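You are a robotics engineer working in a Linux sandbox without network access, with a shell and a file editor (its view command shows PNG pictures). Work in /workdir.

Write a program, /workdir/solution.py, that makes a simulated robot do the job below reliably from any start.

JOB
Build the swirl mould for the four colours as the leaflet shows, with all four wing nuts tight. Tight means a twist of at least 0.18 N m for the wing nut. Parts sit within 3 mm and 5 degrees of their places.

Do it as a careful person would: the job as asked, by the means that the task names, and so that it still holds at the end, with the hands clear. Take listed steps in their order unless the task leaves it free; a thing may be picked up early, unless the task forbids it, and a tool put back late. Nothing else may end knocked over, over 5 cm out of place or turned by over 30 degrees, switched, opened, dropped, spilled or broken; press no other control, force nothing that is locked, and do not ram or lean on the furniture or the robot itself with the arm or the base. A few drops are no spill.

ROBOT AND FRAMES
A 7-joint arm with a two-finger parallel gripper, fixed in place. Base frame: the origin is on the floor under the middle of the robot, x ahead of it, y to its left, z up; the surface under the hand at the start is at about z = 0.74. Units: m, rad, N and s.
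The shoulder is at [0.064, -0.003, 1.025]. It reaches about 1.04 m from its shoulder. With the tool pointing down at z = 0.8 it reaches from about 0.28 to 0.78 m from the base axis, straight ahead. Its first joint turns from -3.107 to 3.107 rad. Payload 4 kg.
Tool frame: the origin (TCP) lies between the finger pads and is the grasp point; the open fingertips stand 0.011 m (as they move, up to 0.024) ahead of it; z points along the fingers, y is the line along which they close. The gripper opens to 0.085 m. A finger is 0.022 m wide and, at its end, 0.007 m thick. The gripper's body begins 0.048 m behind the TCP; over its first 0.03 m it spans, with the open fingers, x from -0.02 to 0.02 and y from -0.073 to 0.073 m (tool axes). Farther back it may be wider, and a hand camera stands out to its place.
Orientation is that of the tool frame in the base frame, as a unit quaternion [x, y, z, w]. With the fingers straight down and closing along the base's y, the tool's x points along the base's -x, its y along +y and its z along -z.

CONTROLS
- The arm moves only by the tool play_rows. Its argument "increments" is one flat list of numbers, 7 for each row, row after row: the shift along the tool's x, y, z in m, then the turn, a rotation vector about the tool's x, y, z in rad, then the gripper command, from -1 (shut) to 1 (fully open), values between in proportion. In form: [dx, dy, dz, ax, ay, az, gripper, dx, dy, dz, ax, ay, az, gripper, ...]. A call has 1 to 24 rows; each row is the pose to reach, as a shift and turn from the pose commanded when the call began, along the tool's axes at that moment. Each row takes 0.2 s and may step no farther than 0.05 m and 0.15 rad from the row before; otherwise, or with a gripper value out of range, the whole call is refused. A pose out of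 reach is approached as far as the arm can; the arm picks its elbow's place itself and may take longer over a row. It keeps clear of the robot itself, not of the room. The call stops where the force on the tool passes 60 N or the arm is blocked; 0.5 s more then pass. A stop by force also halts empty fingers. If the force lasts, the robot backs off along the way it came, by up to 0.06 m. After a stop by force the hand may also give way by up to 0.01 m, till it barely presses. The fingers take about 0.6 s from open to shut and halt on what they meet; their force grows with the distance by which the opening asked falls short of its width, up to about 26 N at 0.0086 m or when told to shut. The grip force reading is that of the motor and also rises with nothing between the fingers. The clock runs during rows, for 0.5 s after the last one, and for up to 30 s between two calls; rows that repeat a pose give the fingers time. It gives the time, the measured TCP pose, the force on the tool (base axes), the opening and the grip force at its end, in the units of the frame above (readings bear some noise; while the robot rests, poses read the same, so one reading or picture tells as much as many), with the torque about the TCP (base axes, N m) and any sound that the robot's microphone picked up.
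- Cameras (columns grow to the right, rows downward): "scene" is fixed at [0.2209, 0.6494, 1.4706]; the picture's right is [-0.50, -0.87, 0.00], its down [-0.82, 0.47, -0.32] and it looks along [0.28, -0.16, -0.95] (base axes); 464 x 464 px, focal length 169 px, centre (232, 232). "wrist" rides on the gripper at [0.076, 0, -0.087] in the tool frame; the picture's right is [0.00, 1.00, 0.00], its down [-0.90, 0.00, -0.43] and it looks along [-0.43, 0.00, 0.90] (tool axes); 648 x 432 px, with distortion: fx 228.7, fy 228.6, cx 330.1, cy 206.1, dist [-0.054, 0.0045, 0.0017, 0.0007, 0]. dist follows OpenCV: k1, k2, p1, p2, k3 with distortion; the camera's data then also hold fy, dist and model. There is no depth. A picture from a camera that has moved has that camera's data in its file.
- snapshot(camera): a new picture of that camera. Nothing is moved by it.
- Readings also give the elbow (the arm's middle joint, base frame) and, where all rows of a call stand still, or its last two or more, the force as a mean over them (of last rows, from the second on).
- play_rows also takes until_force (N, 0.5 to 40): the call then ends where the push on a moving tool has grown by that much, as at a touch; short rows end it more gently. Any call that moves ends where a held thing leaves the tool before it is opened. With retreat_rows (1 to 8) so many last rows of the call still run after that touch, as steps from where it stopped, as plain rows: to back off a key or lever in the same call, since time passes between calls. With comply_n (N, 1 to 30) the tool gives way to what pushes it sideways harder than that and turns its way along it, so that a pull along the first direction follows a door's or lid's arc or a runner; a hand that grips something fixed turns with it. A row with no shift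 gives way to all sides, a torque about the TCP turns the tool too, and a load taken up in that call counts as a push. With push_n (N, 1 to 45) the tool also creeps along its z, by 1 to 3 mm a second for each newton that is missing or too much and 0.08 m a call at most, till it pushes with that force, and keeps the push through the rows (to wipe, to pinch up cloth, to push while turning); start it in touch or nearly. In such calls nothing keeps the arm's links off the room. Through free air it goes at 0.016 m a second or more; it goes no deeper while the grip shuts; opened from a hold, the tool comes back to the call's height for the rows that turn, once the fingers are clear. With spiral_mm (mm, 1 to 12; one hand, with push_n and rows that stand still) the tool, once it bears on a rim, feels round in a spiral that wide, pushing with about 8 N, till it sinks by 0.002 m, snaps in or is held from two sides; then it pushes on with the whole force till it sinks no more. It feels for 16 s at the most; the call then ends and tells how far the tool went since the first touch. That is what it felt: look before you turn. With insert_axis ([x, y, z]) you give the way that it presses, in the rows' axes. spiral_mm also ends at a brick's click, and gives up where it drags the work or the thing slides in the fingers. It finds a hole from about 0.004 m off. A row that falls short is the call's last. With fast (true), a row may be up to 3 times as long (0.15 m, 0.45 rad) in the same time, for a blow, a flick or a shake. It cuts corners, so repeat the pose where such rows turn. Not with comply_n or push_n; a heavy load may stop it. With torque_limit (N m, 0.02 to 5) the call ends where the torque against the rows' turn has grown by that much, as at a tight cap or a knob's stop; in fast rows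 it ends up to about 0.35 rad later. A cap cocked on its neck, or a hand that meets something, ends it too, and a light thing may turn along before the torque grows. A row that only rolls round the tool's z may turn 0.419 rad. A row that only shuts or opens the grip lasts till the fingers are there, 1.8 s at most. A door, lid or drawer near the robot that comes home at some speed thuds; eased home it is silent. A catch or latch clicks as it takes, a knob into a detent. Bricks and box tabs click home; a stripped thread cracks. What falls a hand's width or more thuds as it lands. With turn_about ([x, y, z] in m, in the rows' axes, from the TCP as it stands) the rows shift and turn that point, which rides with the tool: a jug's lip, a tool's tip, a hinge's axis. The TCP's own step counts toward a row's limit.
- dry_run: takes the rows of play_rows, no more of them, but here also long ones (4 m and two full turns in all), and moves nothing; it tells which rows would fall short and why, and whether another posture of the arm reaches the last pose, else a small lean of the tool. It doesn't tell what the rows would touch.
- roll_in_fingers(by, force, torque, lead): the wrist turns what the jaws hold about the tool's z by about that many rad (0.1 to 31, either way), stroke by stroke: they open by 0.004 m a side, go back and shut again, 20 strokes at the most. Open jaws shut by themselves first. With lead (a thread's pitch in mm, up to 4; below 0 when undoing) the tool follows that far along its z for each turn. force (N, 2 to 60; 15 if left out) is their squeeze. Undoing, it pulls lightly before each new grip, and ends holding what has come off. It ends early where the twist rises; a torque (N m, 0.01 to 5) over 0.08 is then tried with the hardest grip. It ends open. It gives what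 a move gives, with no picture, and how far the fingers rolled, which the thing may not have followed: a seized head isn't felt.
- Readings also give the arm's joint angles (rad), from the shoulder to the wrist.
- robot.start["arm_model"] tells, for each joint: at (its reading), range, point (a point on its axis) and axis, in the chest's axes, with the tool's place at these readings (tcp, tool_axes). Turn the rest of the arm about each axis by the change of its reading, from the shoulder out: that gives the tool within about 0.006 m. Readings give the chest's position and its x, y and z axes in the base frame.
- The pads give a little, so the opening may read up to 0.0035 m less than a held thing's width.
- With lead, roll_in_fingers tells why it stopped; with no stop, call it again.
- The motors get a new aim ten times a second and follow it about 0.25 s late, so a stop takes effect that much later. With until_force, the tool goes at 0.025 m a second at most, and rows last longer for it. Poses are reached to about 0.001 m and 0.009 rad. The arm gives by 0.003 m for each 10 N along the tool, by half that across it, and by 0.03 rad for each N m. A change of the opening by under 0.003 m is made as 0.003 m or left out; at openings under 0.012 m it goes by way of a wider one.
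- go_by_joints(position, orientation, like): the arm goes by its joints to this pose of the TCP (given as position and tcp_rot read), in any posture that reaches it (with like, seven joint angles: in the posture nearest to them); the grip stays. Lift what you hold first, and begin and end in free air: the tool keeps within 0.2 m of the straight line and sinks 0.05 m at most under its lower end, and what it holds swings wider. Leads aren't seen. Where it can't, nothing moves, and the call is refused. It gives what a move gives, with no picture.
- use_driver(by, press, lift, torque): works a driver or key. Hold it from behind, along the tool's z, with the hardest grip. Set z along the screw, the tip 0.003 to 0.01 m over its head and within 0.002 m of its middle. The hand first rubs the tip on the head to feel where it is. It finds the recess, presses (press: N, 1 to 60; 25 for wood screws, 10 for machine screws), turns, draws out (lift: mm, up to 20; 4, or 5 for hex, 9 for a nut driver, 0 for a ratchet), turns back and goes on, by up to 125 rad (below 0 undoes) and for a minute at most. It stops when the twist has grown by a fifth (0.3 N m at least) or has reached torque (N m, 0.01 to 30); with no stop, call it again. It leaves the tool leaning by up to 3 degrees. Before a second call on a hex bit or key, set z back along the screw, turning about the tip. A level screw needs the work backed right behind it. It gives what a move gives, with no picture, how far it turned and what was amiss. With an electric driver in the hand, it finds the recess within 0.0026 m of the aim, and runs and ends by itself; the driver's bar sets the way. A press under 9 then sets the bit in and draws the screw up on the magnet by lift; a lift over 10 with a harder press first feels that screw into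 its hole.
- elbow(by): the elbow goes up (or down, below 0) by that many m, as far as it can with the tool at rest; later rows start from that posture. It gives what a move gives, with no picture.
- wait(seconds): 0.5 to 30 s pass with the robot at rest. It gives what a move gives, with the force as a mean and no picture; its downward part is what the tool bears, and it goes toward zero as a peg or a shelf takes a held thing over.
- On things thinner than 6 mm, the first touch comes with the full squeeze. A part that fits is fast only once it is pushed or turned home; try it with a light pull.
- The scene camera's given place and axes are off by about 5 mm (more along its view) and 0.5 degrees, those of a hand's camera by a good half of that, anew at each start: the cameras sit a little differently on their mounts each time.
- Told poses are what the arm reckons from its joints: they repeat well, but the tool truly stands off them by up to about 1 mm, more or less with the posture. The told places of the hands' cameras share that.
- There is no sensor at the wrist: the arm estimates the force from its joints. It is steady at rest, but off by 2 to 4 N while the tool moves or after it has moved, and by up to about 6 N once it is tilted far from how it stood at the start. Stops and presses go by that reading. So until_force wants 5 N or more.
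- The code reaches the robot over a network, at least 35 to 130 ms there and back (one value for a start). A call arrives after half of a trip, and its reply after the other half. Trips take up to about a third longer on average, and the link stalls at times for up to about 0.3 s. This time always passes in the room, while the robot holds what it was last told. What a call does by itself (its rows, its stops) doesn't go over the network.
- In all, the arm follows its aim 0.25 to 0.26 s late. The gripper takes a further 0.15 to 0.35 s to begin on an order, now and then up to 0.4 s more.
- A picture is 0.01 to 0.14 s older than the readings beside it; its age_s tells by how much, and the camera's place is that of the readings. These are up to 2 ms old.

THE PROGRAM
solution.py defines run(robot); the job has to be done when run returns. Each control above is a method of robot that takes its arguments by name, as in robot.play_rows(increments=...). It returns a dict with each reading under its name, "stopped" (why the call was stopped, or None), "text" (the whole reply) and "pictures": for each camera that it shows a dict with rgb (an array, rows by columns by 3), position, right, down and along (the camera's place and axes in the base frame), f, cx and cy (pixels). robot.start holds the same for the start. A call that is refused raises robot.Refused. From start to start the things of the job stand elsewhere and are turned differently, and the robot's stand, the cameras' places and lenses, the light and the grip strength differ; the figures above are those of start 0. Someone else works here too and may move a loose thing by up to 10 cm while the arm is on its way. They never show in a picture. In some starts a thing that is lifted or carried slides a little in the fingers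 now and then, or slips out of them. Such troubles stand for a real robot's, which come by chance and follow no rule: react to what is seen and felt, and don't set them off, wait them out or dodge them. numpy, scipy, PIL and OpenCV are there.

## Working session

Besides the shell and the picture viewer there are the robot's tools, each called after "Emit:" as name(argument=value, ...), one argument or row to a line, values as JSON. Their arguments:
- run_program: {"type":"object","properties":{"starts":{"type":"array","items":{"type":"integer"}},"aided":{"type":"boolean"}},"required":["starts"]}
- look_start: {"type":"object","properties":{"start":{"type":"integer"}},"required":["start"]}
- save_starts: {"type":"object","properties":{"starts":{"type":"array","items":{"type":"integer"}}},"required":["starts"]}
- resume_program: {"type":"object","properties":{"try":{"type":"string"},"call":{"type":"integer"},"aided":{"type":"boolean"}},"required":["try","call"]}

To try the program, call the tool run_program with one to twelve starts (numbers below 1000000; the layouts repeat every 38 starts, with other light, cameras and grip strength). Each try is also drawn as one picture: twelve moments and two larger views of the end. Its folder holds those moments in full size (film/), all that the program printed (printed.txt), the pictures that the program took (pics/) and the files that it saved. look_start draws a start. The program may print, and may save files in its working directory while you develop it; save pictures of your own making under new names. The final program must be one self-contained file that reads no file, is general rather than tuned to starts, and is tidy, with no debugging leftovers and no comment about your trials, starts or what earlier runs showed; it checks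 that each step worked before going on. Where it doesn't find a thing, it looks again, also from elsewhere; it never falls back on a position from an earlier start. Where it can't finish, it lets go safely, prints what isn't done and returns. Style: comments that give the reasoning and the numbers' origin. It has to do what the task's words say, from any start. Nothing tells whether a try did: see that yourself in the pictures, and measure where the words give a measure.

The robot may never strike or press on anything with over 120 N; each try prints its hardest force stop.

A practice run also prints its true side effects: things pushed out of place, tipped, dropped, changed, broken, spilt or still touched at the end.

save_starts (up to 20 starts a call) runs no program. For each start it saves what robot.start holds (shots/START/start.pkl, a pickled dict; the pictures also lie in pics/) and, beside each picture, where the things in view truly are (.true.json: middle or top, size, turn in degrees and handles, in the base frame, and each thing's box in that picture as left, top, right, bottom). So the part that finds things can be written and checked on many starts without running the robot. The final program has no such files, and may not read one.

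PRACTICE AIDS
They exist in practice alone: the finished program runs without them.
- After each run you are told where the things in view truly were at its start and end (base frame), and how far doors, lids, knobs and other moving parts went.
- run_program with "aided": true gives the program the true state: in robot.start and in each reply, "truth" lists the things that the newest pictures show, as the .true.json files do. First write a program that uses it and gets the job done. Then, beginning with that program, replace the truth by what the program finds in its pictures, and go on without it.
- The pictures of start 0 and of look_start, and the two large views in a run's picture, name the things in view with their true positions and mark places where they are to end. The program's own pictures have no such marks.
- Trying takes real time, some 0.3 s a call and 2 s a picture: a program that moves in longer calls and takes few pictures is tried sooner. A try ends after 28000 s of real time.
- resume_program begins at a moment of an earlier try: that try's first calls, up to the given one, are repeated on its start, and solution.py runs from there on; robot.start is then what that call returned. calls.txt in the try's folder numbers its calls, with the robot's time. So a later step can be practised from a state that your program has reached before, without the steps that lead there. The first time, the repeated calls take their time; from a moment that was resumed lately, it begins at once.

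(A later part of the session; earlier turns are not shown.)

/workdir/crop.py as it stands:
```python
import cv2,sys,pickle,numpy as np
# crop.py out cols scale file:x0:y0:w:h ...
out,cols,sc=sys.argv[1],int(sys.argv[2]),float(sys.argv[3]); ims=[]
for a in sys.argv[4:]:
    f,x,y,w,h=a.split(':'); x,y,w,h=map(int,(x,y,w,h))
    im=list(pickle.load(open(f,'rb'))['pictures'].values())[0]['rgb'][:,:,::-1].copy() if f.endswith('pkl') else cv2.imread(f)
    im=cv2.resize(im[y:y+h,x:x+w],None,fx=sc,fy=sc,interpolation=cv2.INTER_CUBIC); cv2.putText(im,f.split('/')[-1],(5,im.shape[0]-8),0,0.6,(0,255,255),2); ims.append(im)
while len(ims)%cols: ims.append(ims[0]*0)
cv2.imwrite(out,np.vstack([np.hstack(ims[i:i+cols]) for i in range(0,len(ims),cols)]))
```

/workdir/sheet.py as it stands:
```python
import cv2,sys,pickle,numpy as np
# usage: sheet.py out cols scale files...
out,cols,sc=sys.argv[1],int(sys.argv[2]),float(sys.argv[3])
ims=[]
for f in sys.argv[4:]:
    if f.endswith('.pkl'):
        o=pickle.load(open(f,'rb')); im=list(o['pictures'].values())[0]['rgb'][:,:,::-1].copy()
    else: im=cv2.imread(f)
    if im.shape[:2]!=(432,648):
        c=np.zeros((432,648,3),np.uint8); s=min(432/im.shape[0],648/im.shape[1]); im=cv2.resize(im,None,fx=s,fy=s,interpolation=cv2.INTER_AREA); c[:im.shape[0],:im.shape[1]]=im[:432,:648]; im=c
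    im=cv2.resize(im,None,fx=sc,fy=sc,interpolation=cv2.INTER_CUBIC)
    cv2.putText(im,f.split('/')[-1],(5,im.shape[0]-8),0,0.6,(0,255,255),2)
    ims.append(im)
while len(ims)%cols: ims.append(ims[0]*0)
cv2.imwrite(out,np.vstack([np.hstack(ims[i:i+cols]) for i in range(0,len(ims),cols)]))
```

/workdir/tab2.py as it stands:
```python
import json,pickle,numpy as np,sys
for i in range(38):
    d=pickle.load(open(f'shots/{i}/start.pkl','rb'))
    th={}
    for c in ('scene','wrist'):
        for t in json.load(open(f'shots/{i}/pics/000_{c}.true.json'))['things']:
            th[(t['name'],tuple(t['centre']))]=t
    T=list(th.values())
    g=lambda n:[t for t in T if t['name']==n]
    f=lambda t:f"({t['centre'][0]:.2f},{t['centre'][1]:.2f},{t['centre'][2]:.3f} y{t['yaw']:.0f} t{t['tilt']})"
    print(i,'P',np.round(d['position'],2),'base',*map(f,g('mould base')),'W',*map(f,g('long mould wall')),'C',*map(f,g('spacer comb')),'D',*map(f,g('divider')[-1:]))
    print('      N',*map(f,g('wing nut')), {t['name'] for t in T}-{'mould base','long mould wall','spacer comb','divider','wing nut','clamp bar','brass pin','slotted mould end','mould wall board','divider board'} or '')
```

View /workdir/v/a.png

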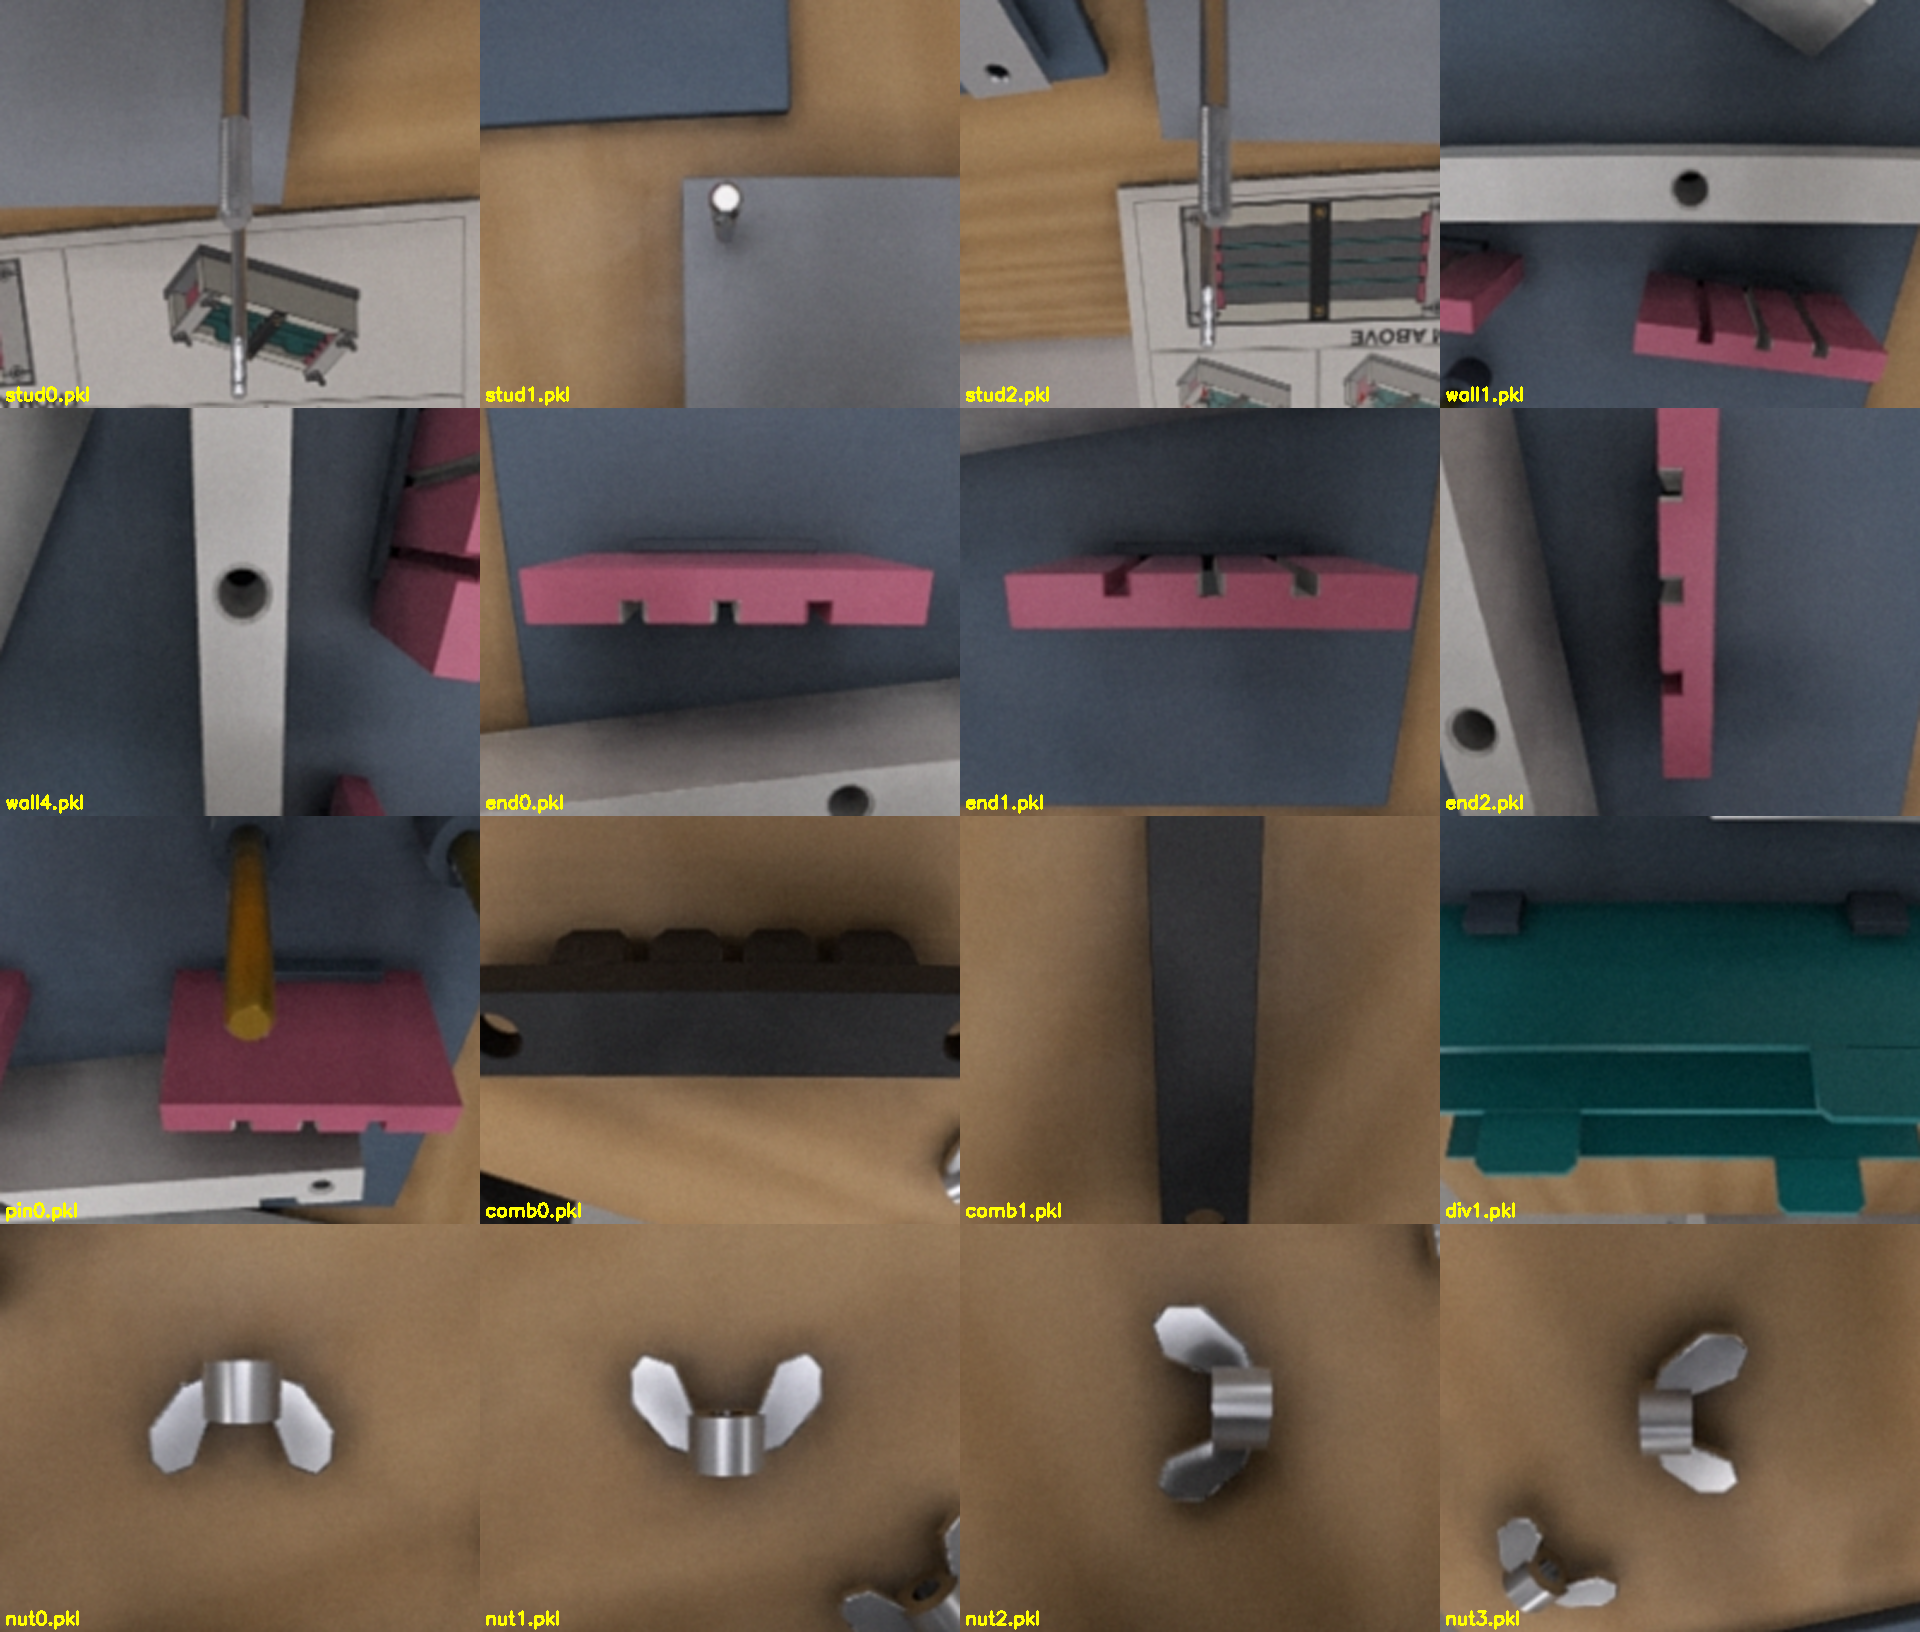

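```bash
mkdir -p /workdir/src /workdir/dev; cd /workdir
cat > src/10_geometry.py <<'E'
# ---------------------------------------------------------------------------
# Geometry. A pose is a 4 x 4 matrix; lengths are in m and angles in rad.
# ---------------------------------------------------------------------------

MM = 0.001
DEG = np.pi / 180
UP = np.array([0.0, 0.0, 1.0])


def pose(position=(0, 0, 0), turn=(0, 0, 0)):
    """Pose from a position and a rotation vector."""
    T = np.eye(4)
    T[:3, :3] = cv2.Rodrigues(np.asarray(turn, float))[0]
    T[:3, 3] = position
    return T


def shift(x=0.0, y=0.0, z=0.0):
    return pose((x, y, z))


def turn_x(angle):
    return pose(turn=(angle, 0, 0))


def turn_y(angle):
    return pose(turn=(0, angle, 0))


def turn_z(angle):
    return pose(turn=(0, 0, angle))


def inv(T):
    out = np.eye(4)
    out[:3, :3] = T[:3, :3].T
    out[:3, 3] = -T[:3, :3].T @ T[:3, 3]
    return out


def carry(T, points):
    """Points taken from the frame T into the frame that T is given in."""
    return np.asarray(points) @ T[:3, :3].T + T[:3, 3]


def rotvec(T):
    return Rotation.from_matrix(T[:3, :3]).as_rotvec()


def moved(T, offset):
    """T shifted by an offset given in the outer frame."""
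    return pose(offset) @ T


def at_height(T, z):
    return moved(T, (0, 0, z - T[2, 3]))


def between(A, B, share):
    """Pose that lies this share of the way from A to B."""
    step = inv(A) @ B
    return A @ pose(share * step[:3, 3], share * rotvec(step))


def gap(A, B):
    """Distance and angle between two poses."""
    step = inv(A) @ B
    return np.linalg.norm(step[:3, 3]), np.linalg.norm(rotvec(step))


def heading(vector):
    return np.arctan2(vector[1], vector[0])


def wrap(angle):
    return (angle + np.pi) % (2 * np.pi) - np.pi


def unit(vectors):
    return vectors / np.maximum(np.linalg.norm(vectors, axis=-1, keepdims=True), 1e-12)


def spaced(low, high, step):
    """Evenly spaced values from low to high, no farther apart than step."""
    return np.linspace(low, high, max(2, int(np.ceil((high - low) / step)) + 1))


def hand_pose(position, yaw, lean=0.0):
    """Tool pointing down, the camera looking towards yaw; lean tips the fingers that way too."""
    return pose(position, (0, 0, yaw)) @ turn_y(np.pi - lean)


E
cat > dev/meas.py <<'E'
import numpy as np, cv2, pickle, sys
from scipy.spatial.transform import Rotation
from scipy.optimize import least_squares
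exec(open('/workdir/src/10_geometry.py').read())
def load(f):
    w=pickle.load(open(f,'rb'))['pictures']['wrist']; T=np.eye(4)
    U,_,V=np.linalg.svd(np.c_[w['right'],w['down'],w['along']]); T[:3,:3]=U@V; T[:3,3]=w['position']
    return dict(img=w['rgb'].astype(np.float32),T=T,w=w)
def proj(v,M,P):
    X=carry(inv(v['T']@M),P); w=v['w']; k1,k2,p1,p2,_=w['dist']
    x,y=X[:,0]/X[:,2],X[:,1]/X[:,2]; r=x*x+y*y; g=1+k1*r+k2*r*r
    return np.c_[w['f']*(x*g+2*p1*x*y+p2*(r+2*x*x))+w['cx']+OFF,w['fy']*(y*g+p1*(r+2*y*y)+2*p2*x*y)+w['cy']+OFF]
OFF=-0.5
def ortho(v,M,T,xr,yr,res=0.0002):
    xs=np.arange(xr[0],xr[1],res); ys=np.arange(yr[1],yr[0],-res); X,Y=np.meshgrid(xs,ys)
    uv=proj(v,M,carry(T,np.c_[X.ravel(),Y.ravel(),0*X.ravel()])).astype(np.float32).reshape(*X.shape,2)
    return cv2.remap(v['img'],uv[...,0],uv[...,1],cv2.INTER_CUBIC).clip(0,255).astype(np.uint8)[:,:,::-1].copy()
def seg(a,b,n): 
    s=np.linspace(0.12,0.88,n)[:,None]; a=np.array(a,float); b=np.array(b,float); return a+(b-a)*s,np.tile(unit(b-a),(n,1))
def circ(c,r,n=16):
    t=np.arange(n)*2*np.pi/n; return np.array(c)+r*np.c_[np.cos(t),np.sin(t),0*t],np.c_[-np.sin(t),np.cos(t),0*t]
def poly(pts,z,ns):
    return [seg([*pts[i],z],[*pts[(i+1)%len(pts)],z],ns[i]) for i in range(len(pts)) if ns[i]]
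def cat(L): return np.vstack([l[0] for l in L]),np.vstack([l[1] for l in L])
def measure(v,uv,n,R):
    s=np.arange(-R-1,R+1.01,0.25); t=n[:,::-1]*[1,-1]
    prof=sum(cv2.remap(v['img'],*[(uv[:,i,None]+n[:,i,None]*s+t[:,i,None]*k).astype(np.float32) for i in (0,1)],cv2.INTER_CUBIC) for k in (-1,0,1))/3
    g=np.linalg.norm(prof[:,4:]-prof[:,:-4],axis=2); s=s[2:-2]
    i=np.argmax(g*np.exp(-0.5*(s/R)**2),1).clip(1,len(s)-2); k=np.arange(len(i))
    for _ in range(3): i=(i+(g[k,i+1]>g[k,i])*1-(g[k,i-1]>g[k,i])*1).clip(1,len(s)-2)
    a,b,c=g[k,i-1],g[k,i],g[k,i+1]
    return s[i]+0.25*np.clip(0.5*(a-c)/(a-2*b+c-1e-6),-1,1),b
def fit(views,model,x0,Rs=(5,3,2,1.5),prior=None):
    """model(x)->(M,points,tangents)"""
    x=np.array(x0,float)
    for R in Rs:
        M,P,D=model(x); obs=[]
        for v in views:
            uv=proj(v,M,P); n=unit(proj(v,M,P+1e-4*D)-uv)[:,::-1]*[1,-1]
            d,g=measure(v,uv,n,R); ok=(uv[:,0]>8)&(uv[:,0]<640)&(uv[:,1]>8)&(uv[:,1]<230)&(g>6)
            obs.append((ok,uv+n*d[:,None],n))
        def res(x):
            M,P,D=model(x)
            r=[((proj(v,M,P)-t)*n).sum(1)[ok] for v,(ok,t,n) in zip(views,obs)]
            return np.concatenate(r+([prior(x)] if prior else []))
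        o=least_squares(res,x,loss='cauchy',f_scale=R/4); x=o.x
    print('   n',len(o.fun),'median|r|',np.median(abs(o.fun)).round(3))
    return x
E
cat > dev/m1.py <<'E'
exec(open('/workdir/dev/meas.py').read())
np.set_printoptions(precision=2,suppress=True,linewidth=160)
R='/workdir/runs/007_start0/'; R5='/workdir/runs/005_start0/'
V=[load(R+f'{n}.pkl') for n in 'base0 base1 base2 base3 stud0 stud1 stud2'.split()]+[load(R5+f'{n}.pkl') for n in 'base0 base1 base2 wall0'.split()]
def model(x):
    M=pose(x[:3]*MM,x[3:6]*MM); T=pose(x[6:9]*MM,(0,0,x[9]*DEG)); a,b,hy,hr=x[10:14]*MM
    P,D=cat(poly([(-a,-b),(a,-b),(a,b),(-a,b)],0,[40,20,40,20])+[circ((0,s*hy,0),hr) for s in (1,-1)])
    return M,carry(T,P),D@T[:3,:3].T
for OFF in (0,-0.5):
    x=fit(V,model,[0]*6+[511,451,752,126,145,66,50,5.5],Rs=(8,5,3,2,1.5,1.5)); print(OFF,x)
np.save('/workdir/dev/M0.npy',model(x)[0])
M=model(x)[0]; T=pose(x[6:9]*MM,(0,0,x[9]*DEG)); np.save('/workdir/dev/B0.npy',T)
for v in V:
    def m(y): 
        z=x.copy(); z[6:10]=y; return model(z)
    print(fit([v],m,x[6:10],Rs=(2,1.5))-x[6:10])
E
python3 dev/m1.py
```

```text
   n 1328 median|r| 0.174
0 [ -0.98   1.82  -2.35  -0.5   -1.79  -0.45 511.94 451.   757.92 126.25 144.86  65.89  51.77   5.42]
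   n 1328 median|r| 0.17
-0.5 [ -1.31   1.67  -2.26   1.03  -2.44  -0.68 511.94 451.   757.89 126.27 144.87  65.93  51.81   5.42]
   n 110 median|r| 0.098
[-0.08 -0.02 -0.84 -0.01]
   n 110 median|r| 0.122
[ 0.07 -0.02 -0.07 -0.02]
   n 152 median|r| 0.085
[ 0.01  0.12  0.29 -0.  ]
   n 142 median|r| 0.086
[-0.02  0.05  0.06 -0.01]
   n 103 median|r| 0.171
[ 0.61  0.23  1.05 -0.18]
   n 40 median|r| 0.113
[-0.46 -0.28  0.38 -0.03]
   n 80 median|r| 0.138
[ 0.05  0.25 -0.36 -0.02]
   n 152 median|r| 0.097
[ 0.08 -0.18 -0.21 -0.01]
   n 152 median|r| 0.145
[ 0.26 -0.33  0.11 -0.04]
   n 152 median|r| 0.146
[0.21 0.03 0.25 0.08]
   n 136 median|r| 0.13
[-0.36  0.11  0.12 -0.01]
```

```bash
cd /workdir; cat > dev/m2.py <<'E'
exec(open('/workdir/dev/meas.py').read())
np.set_printoptions(precision=2,suppress=True,linewidth=160)
R='/workdir/runs/007_start0/'; R5='/workdir/runs/005_start0/'
L=lambda a,b='':[load(R+f'{n}.pkl') for n in a.split()]+[load(R5+f'{n}.pkl') for n in b.split()]
M=np.load('dev/M0.npy'); B=np.load('dev/B0.npy')
def mk(f):
    def model(x):
        T=pose(x[:3]*MM,(0,0,x[3]*DEG)); P,D=cat(f(*(x[4:]*MM))); return M,carry(T,P),D@T[:3,:3].T
    return model
PT=lambda x:pose(x[:3]*MM,(0,0,x[3]*DEG))
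rect=lambda a,b,n,m:poly([(-a,-b),(a,-b),(a,b),(-a,b)],0,[n,m,n,m])
def grid(im,xr,yr,res,step=0.005):
    for x in np.arange(np.ceil(xr[0]/step)*step,xr[1],step):
        c=int((x-xr[0])/res); im[::6,c]=(0,255,255); cv2.putText(im,f'{x*1000:.0f}',(c+2,12),0,0.4,(0,0,255),1)
    for y in np.arange(np.ceil(yr[0]/step)*step,yr[1],step):
        r=min(int((yr[1]-y)/res),im.shape[0]-1); im[r,::6]=(0,255,255); cv2.putText(im,f'{y*1000:.0f}',(2,r-2),0,0.4,(0,0,255),1)
    return im
def show(v,T,xr,yr,res=0.0001,gain=1): 
    im=grid(cv2.convertScaleAbs(ortho(v,M,T,xr,yr,res),alpha=gain),xr,yr,res); return im
def sheet(ims,name,cols):
    h=max(i.shape[0] for i in ims); w=max(i.shape[1] for i in ims); out=np.zeros((h*((len(ims)+cols-1)//cols),w*cols,3),np.uint8)
    for k,i in enumerate(ims): out[k//cols*h:k//cols*h+i.shape[0],k%cols*w:k%cols*w+i.shape[1]]=i
    cv2.imwrite(name,out)
if __name__=='__main__':
    Vw=L('wall0 wall1 wall4 end0 end1 end2','end1')
    xw=fit(Vw,mk(lambda a,b,r,hx,r2:rect(a,b,30,6)+[circ((0,0,0),r),circ((hx,0,0),r2),circ((-hx,0,0),r2)]),[215,617,818,45,141,10,5.5,128,3.5],Rs=(4,3,2,1.5,1.5)); print('wall',xw)
    Ve=L('end0 end1 end2 pin0','end1')
    xe=fit(Ve,mk(lambda a,b:rect(a,b,30,6)),[273,596,818,38,46,6],Rs=(4,3,2,1.5,1.5)); print('end',xe)
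    Vc=L('comb0 comb1','comb0 comb1 nut0')
    xc=fit(Vc,mk(lambda a,b,hx,r:rect(a,b,30,6)+[circ((hx,0,0),r),circ((-hx,0,0),r)]),[342,305,768,164,63,11,52,6],Rs=(4,3,2,1.5,1.5)); print('comb',xc)
    Vb=L('bar0 bar1','bar0 bar1 div1 div2')
    xb=fit(Vb,mk(lambda a,b,hx,r:rect(a,b,30,6)+[circ((hx,0,0),r),circ((-hx,0,0),r)]),[605,266,764,45,63,15,52,4],Rs=(4,3,2,1.5,1.5)); print('bar',xb)
    ims=[show(Vw[0],PT(xw),(0.095,0.15),(-0.02,0.02)),show(Vw[1],PT(xw),(0.095,0.15),(-0.02,0.02)),show(Vw[2],PT(xw),(-0.027,0.027),(-0.02,0.02)),
      show(Ve[0],PT(xe),(-0.005,0.05),(-0.02,0.02)),show(Ve[1],PT(xe),(-0.05,0.005),(-0.02,0.02)),show(L('','comb0')[0],PT(xc),(0.015,0.07),(-0.02,0.02),gain=2),
      show(Vb[2],PT(xb),(-0.07,-0.015),(-0.02,0.02)),show(L('stud1')[0],B@shift(z=0.094),(0.1,0.155),(0.03,0.07)),
      show(L('stud0')[0],B@shift(0.13,0.052,0)@turn_x(np.pi/2),(-0.027,0.027),(0.06,0.1))]
    sheet(ims,'v/a.png',3)
    pickle.dump(dict(xw=xw,xe=xe,xc=xc,xb=xb),open('dev/x0.pkl','wb'))
E
python3 dev/m2.py
```

```text
   n 534 median|r| 0.449
wall [216.05 617.24 815.79  45.28 141.45  10.04   5.43 125.39   3.18]
   n 357 median|r| 0.316
end [274.39 595.46 815.58  37.95  46.23   6.1 ]
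   n 460 median|r| 0.291
comb [342.74 304.86 767.19 164.24  62.51  10.78  51.48   5.8 ]
   n 520 median|r| 0.204
bar [606.22 264.9  762.46  45.04  62.77  14.9   51.41   3.73]Traceback (most recent call last):
  File "/workdir/dev/m2.py", line 34, in <module>
    show(Ve[0],PT(xe),(-0.005,0.05),(-0.02,0.02)),show(Ve[1],PT(xe),(-0.05,0.005),(-0.02,0.02)),show(L('','comb0')[0],PT(xc),(0.015,0.07),(-0.02,0.02),gain=2),
                                                                                                ~~~~^^^^^^^^^^^^^^^^^^^^^^^^^^^^^^^^^^^^^^^^^^^^^^^^^^^^^^^^^^
  File "/workdir/dev/m2.py", line 19, in show
    im=grid(cv2.convertScaleAbs(ortho(v,M,T,xr,yr,res),alpha=gain),xr,yr,res); return im
  File "/workdir/dev/m2.py", line 14, in grid
    c=int((x-xr[0])/res); im[::6,c]=(0,255,255); cv2.putText(im,f'{x*1000:.0f}',(c+2,12),0,0.4,(0,0,255),1)
                          ~~^^^^^^^
IndexError: index 550 is out of bounds for axis 1 with size 550
```

View /workdir/v/a.png

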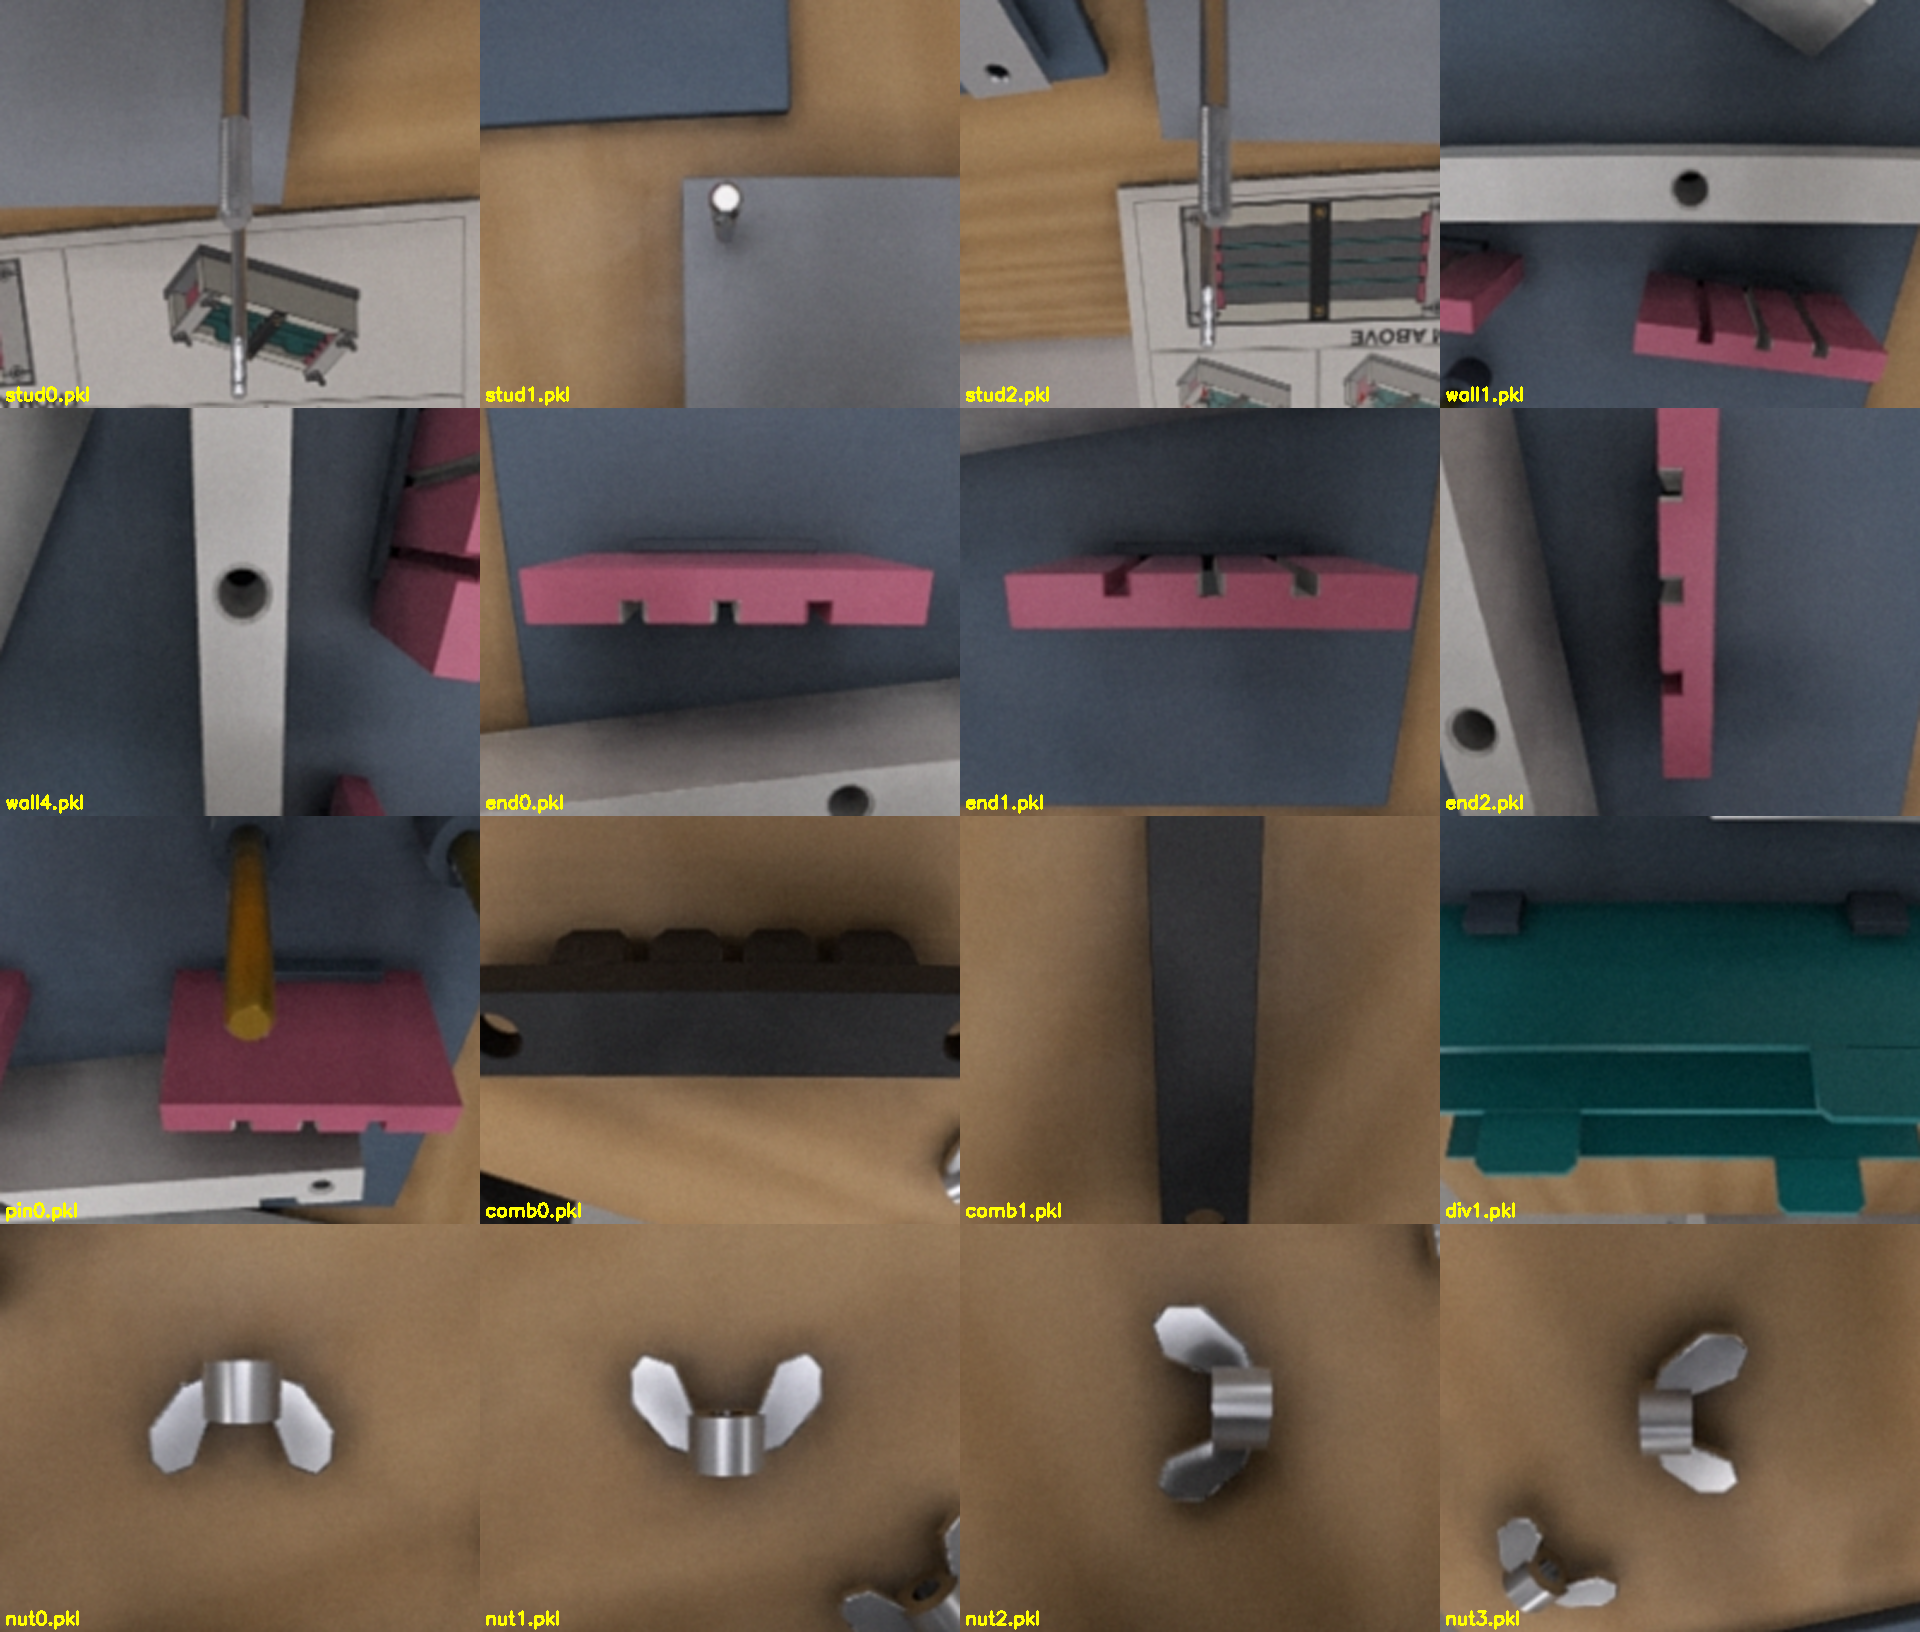

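```bash
cd /workdir; rm -f v/a.png; sed -i 's|c=int((x-xr\[0\])/res);|c=min(int((x-xr[0])/res),im.shape[1]-1);|' dev/m2.py; python3 dev/m2.py >/dev/null
```

```text
(no output)
```

View /workdir/v/a.png

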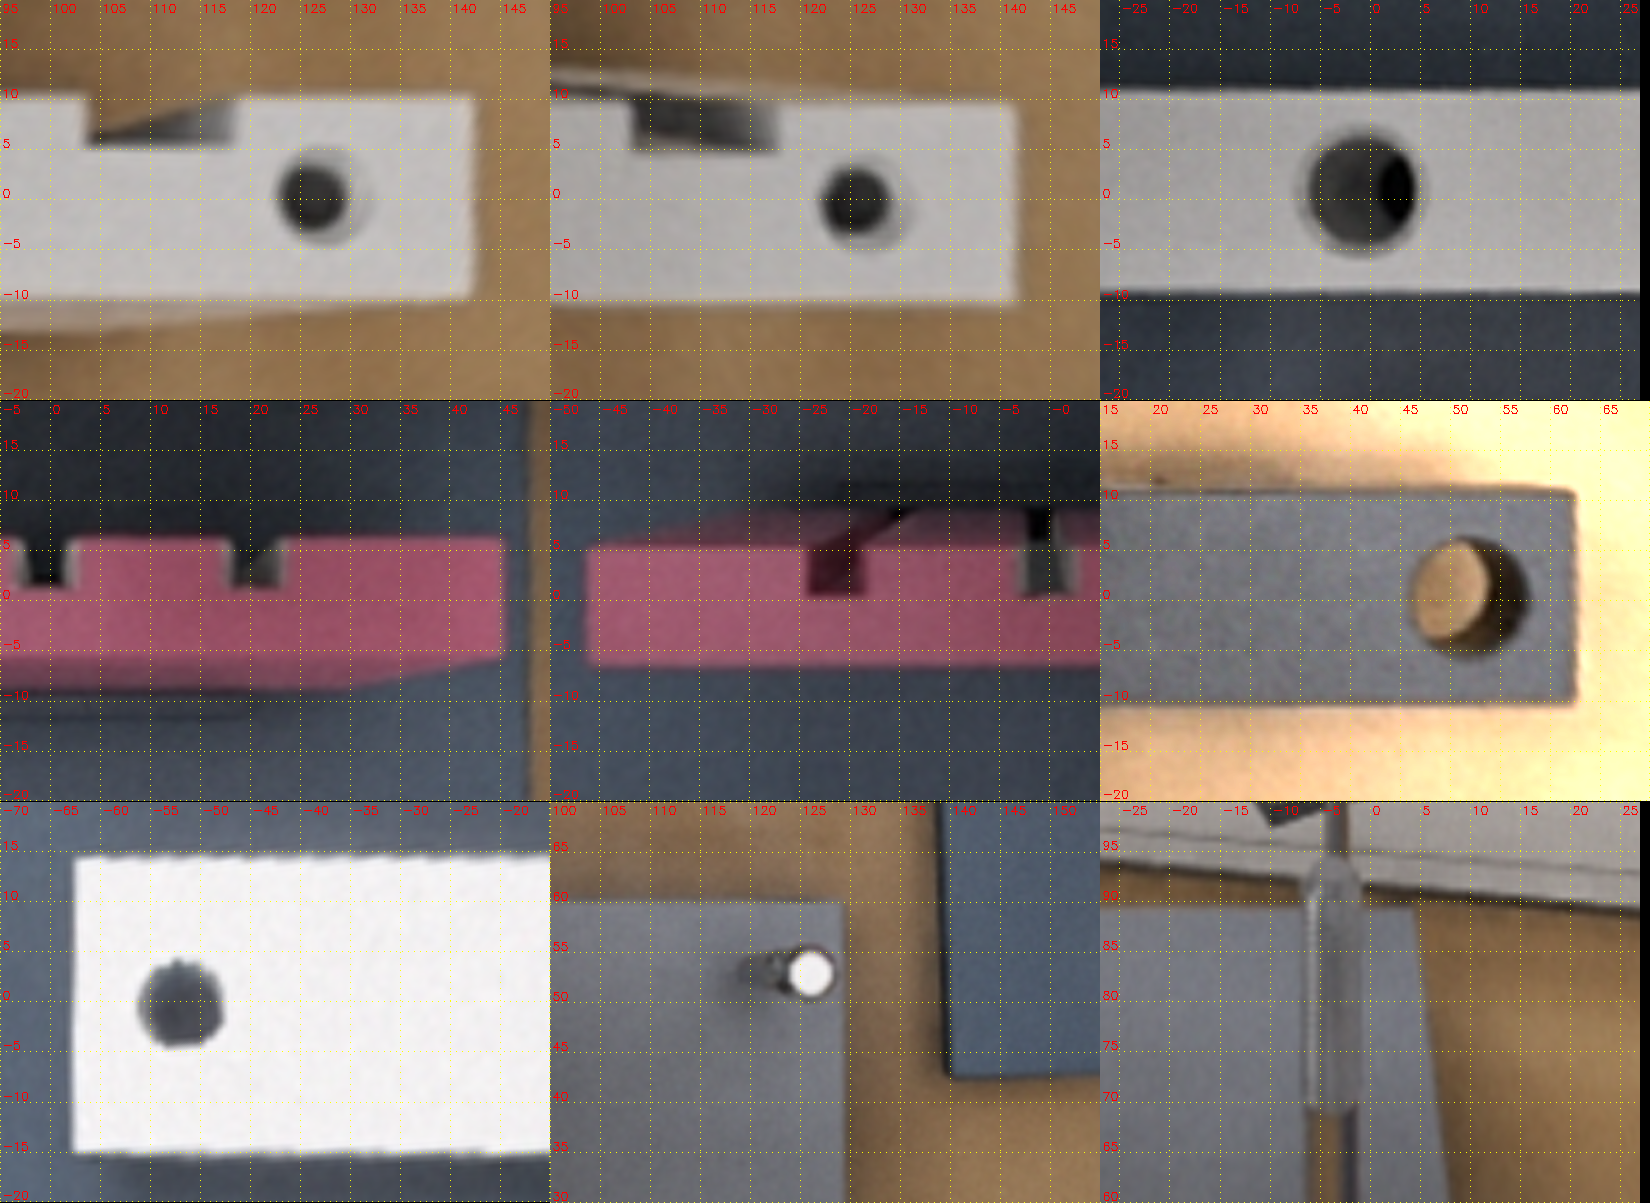

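```bash
cd /workdir; rm -f v/a.png v/b.png; cat > dev/m3.py <<'E'
exec(open('/workdir/dev/m2.py').read().split("if __name__")[0])
X=pickle.load(open('dev/x0.pkl','rb'))
def sh(v,T,xr,yr,res,step,gain=1): return grid(cv2.convertScaleAbs(ortho(v,M,T,xr,yr,res),alpha=gain),xr,yr,res,step)
D=pose((0.643,0.1295,0.747),(0,0,45*DEG))
C=PT(X['xc'])
N=pose((0.4047,0.2187,0.7465),(0,0,117*DEG))
DB=pose((0.624,0.1485,0.747),(0,0,-45*DEG))
WB=pose((0.2,0.57,0.747),(0,0,-52*DEG))
ims=[sh(L('div1')[0],D@shift(y=0.0015)@turn_x(np.pi/2),(-0.12,0.12),(-0.01,0.11),0.0003,0.01,1.6),
 sh(L('comb0')[0],C@shift(y=-0.011)@turn_x(np.pi/2),(-0.07,0.07),(-0.045,0.025),0.000175,0.005,2.2),
 sh(L('','comb1')[0],C@shift(y=0.011)@turn_x(np.pi/2),(-0.07,0.07),(-0.045,0.025),0.000175,0.005,2.2),
 np.hstack([sh(v,N,(-0.02,0.02),(-0.02,0.02),0.0001,0.005) for v in L('nut0 nut1')]),
 sh(L('bar1')[0],DB,(-0.16,0.16),(-0.17,0.17),0.0006,0.02,1.4),
 sh(L('wall1')[0],WB,(-0.18,0.18),(-0.17,0.17),0.0006,0.02,1.4)]
sheet(ims[:4],'v/a.png',2); sheet(ims[4:],'v/b.png',2)
E
python3 dev/m3.py
```

```text
(no output)
```

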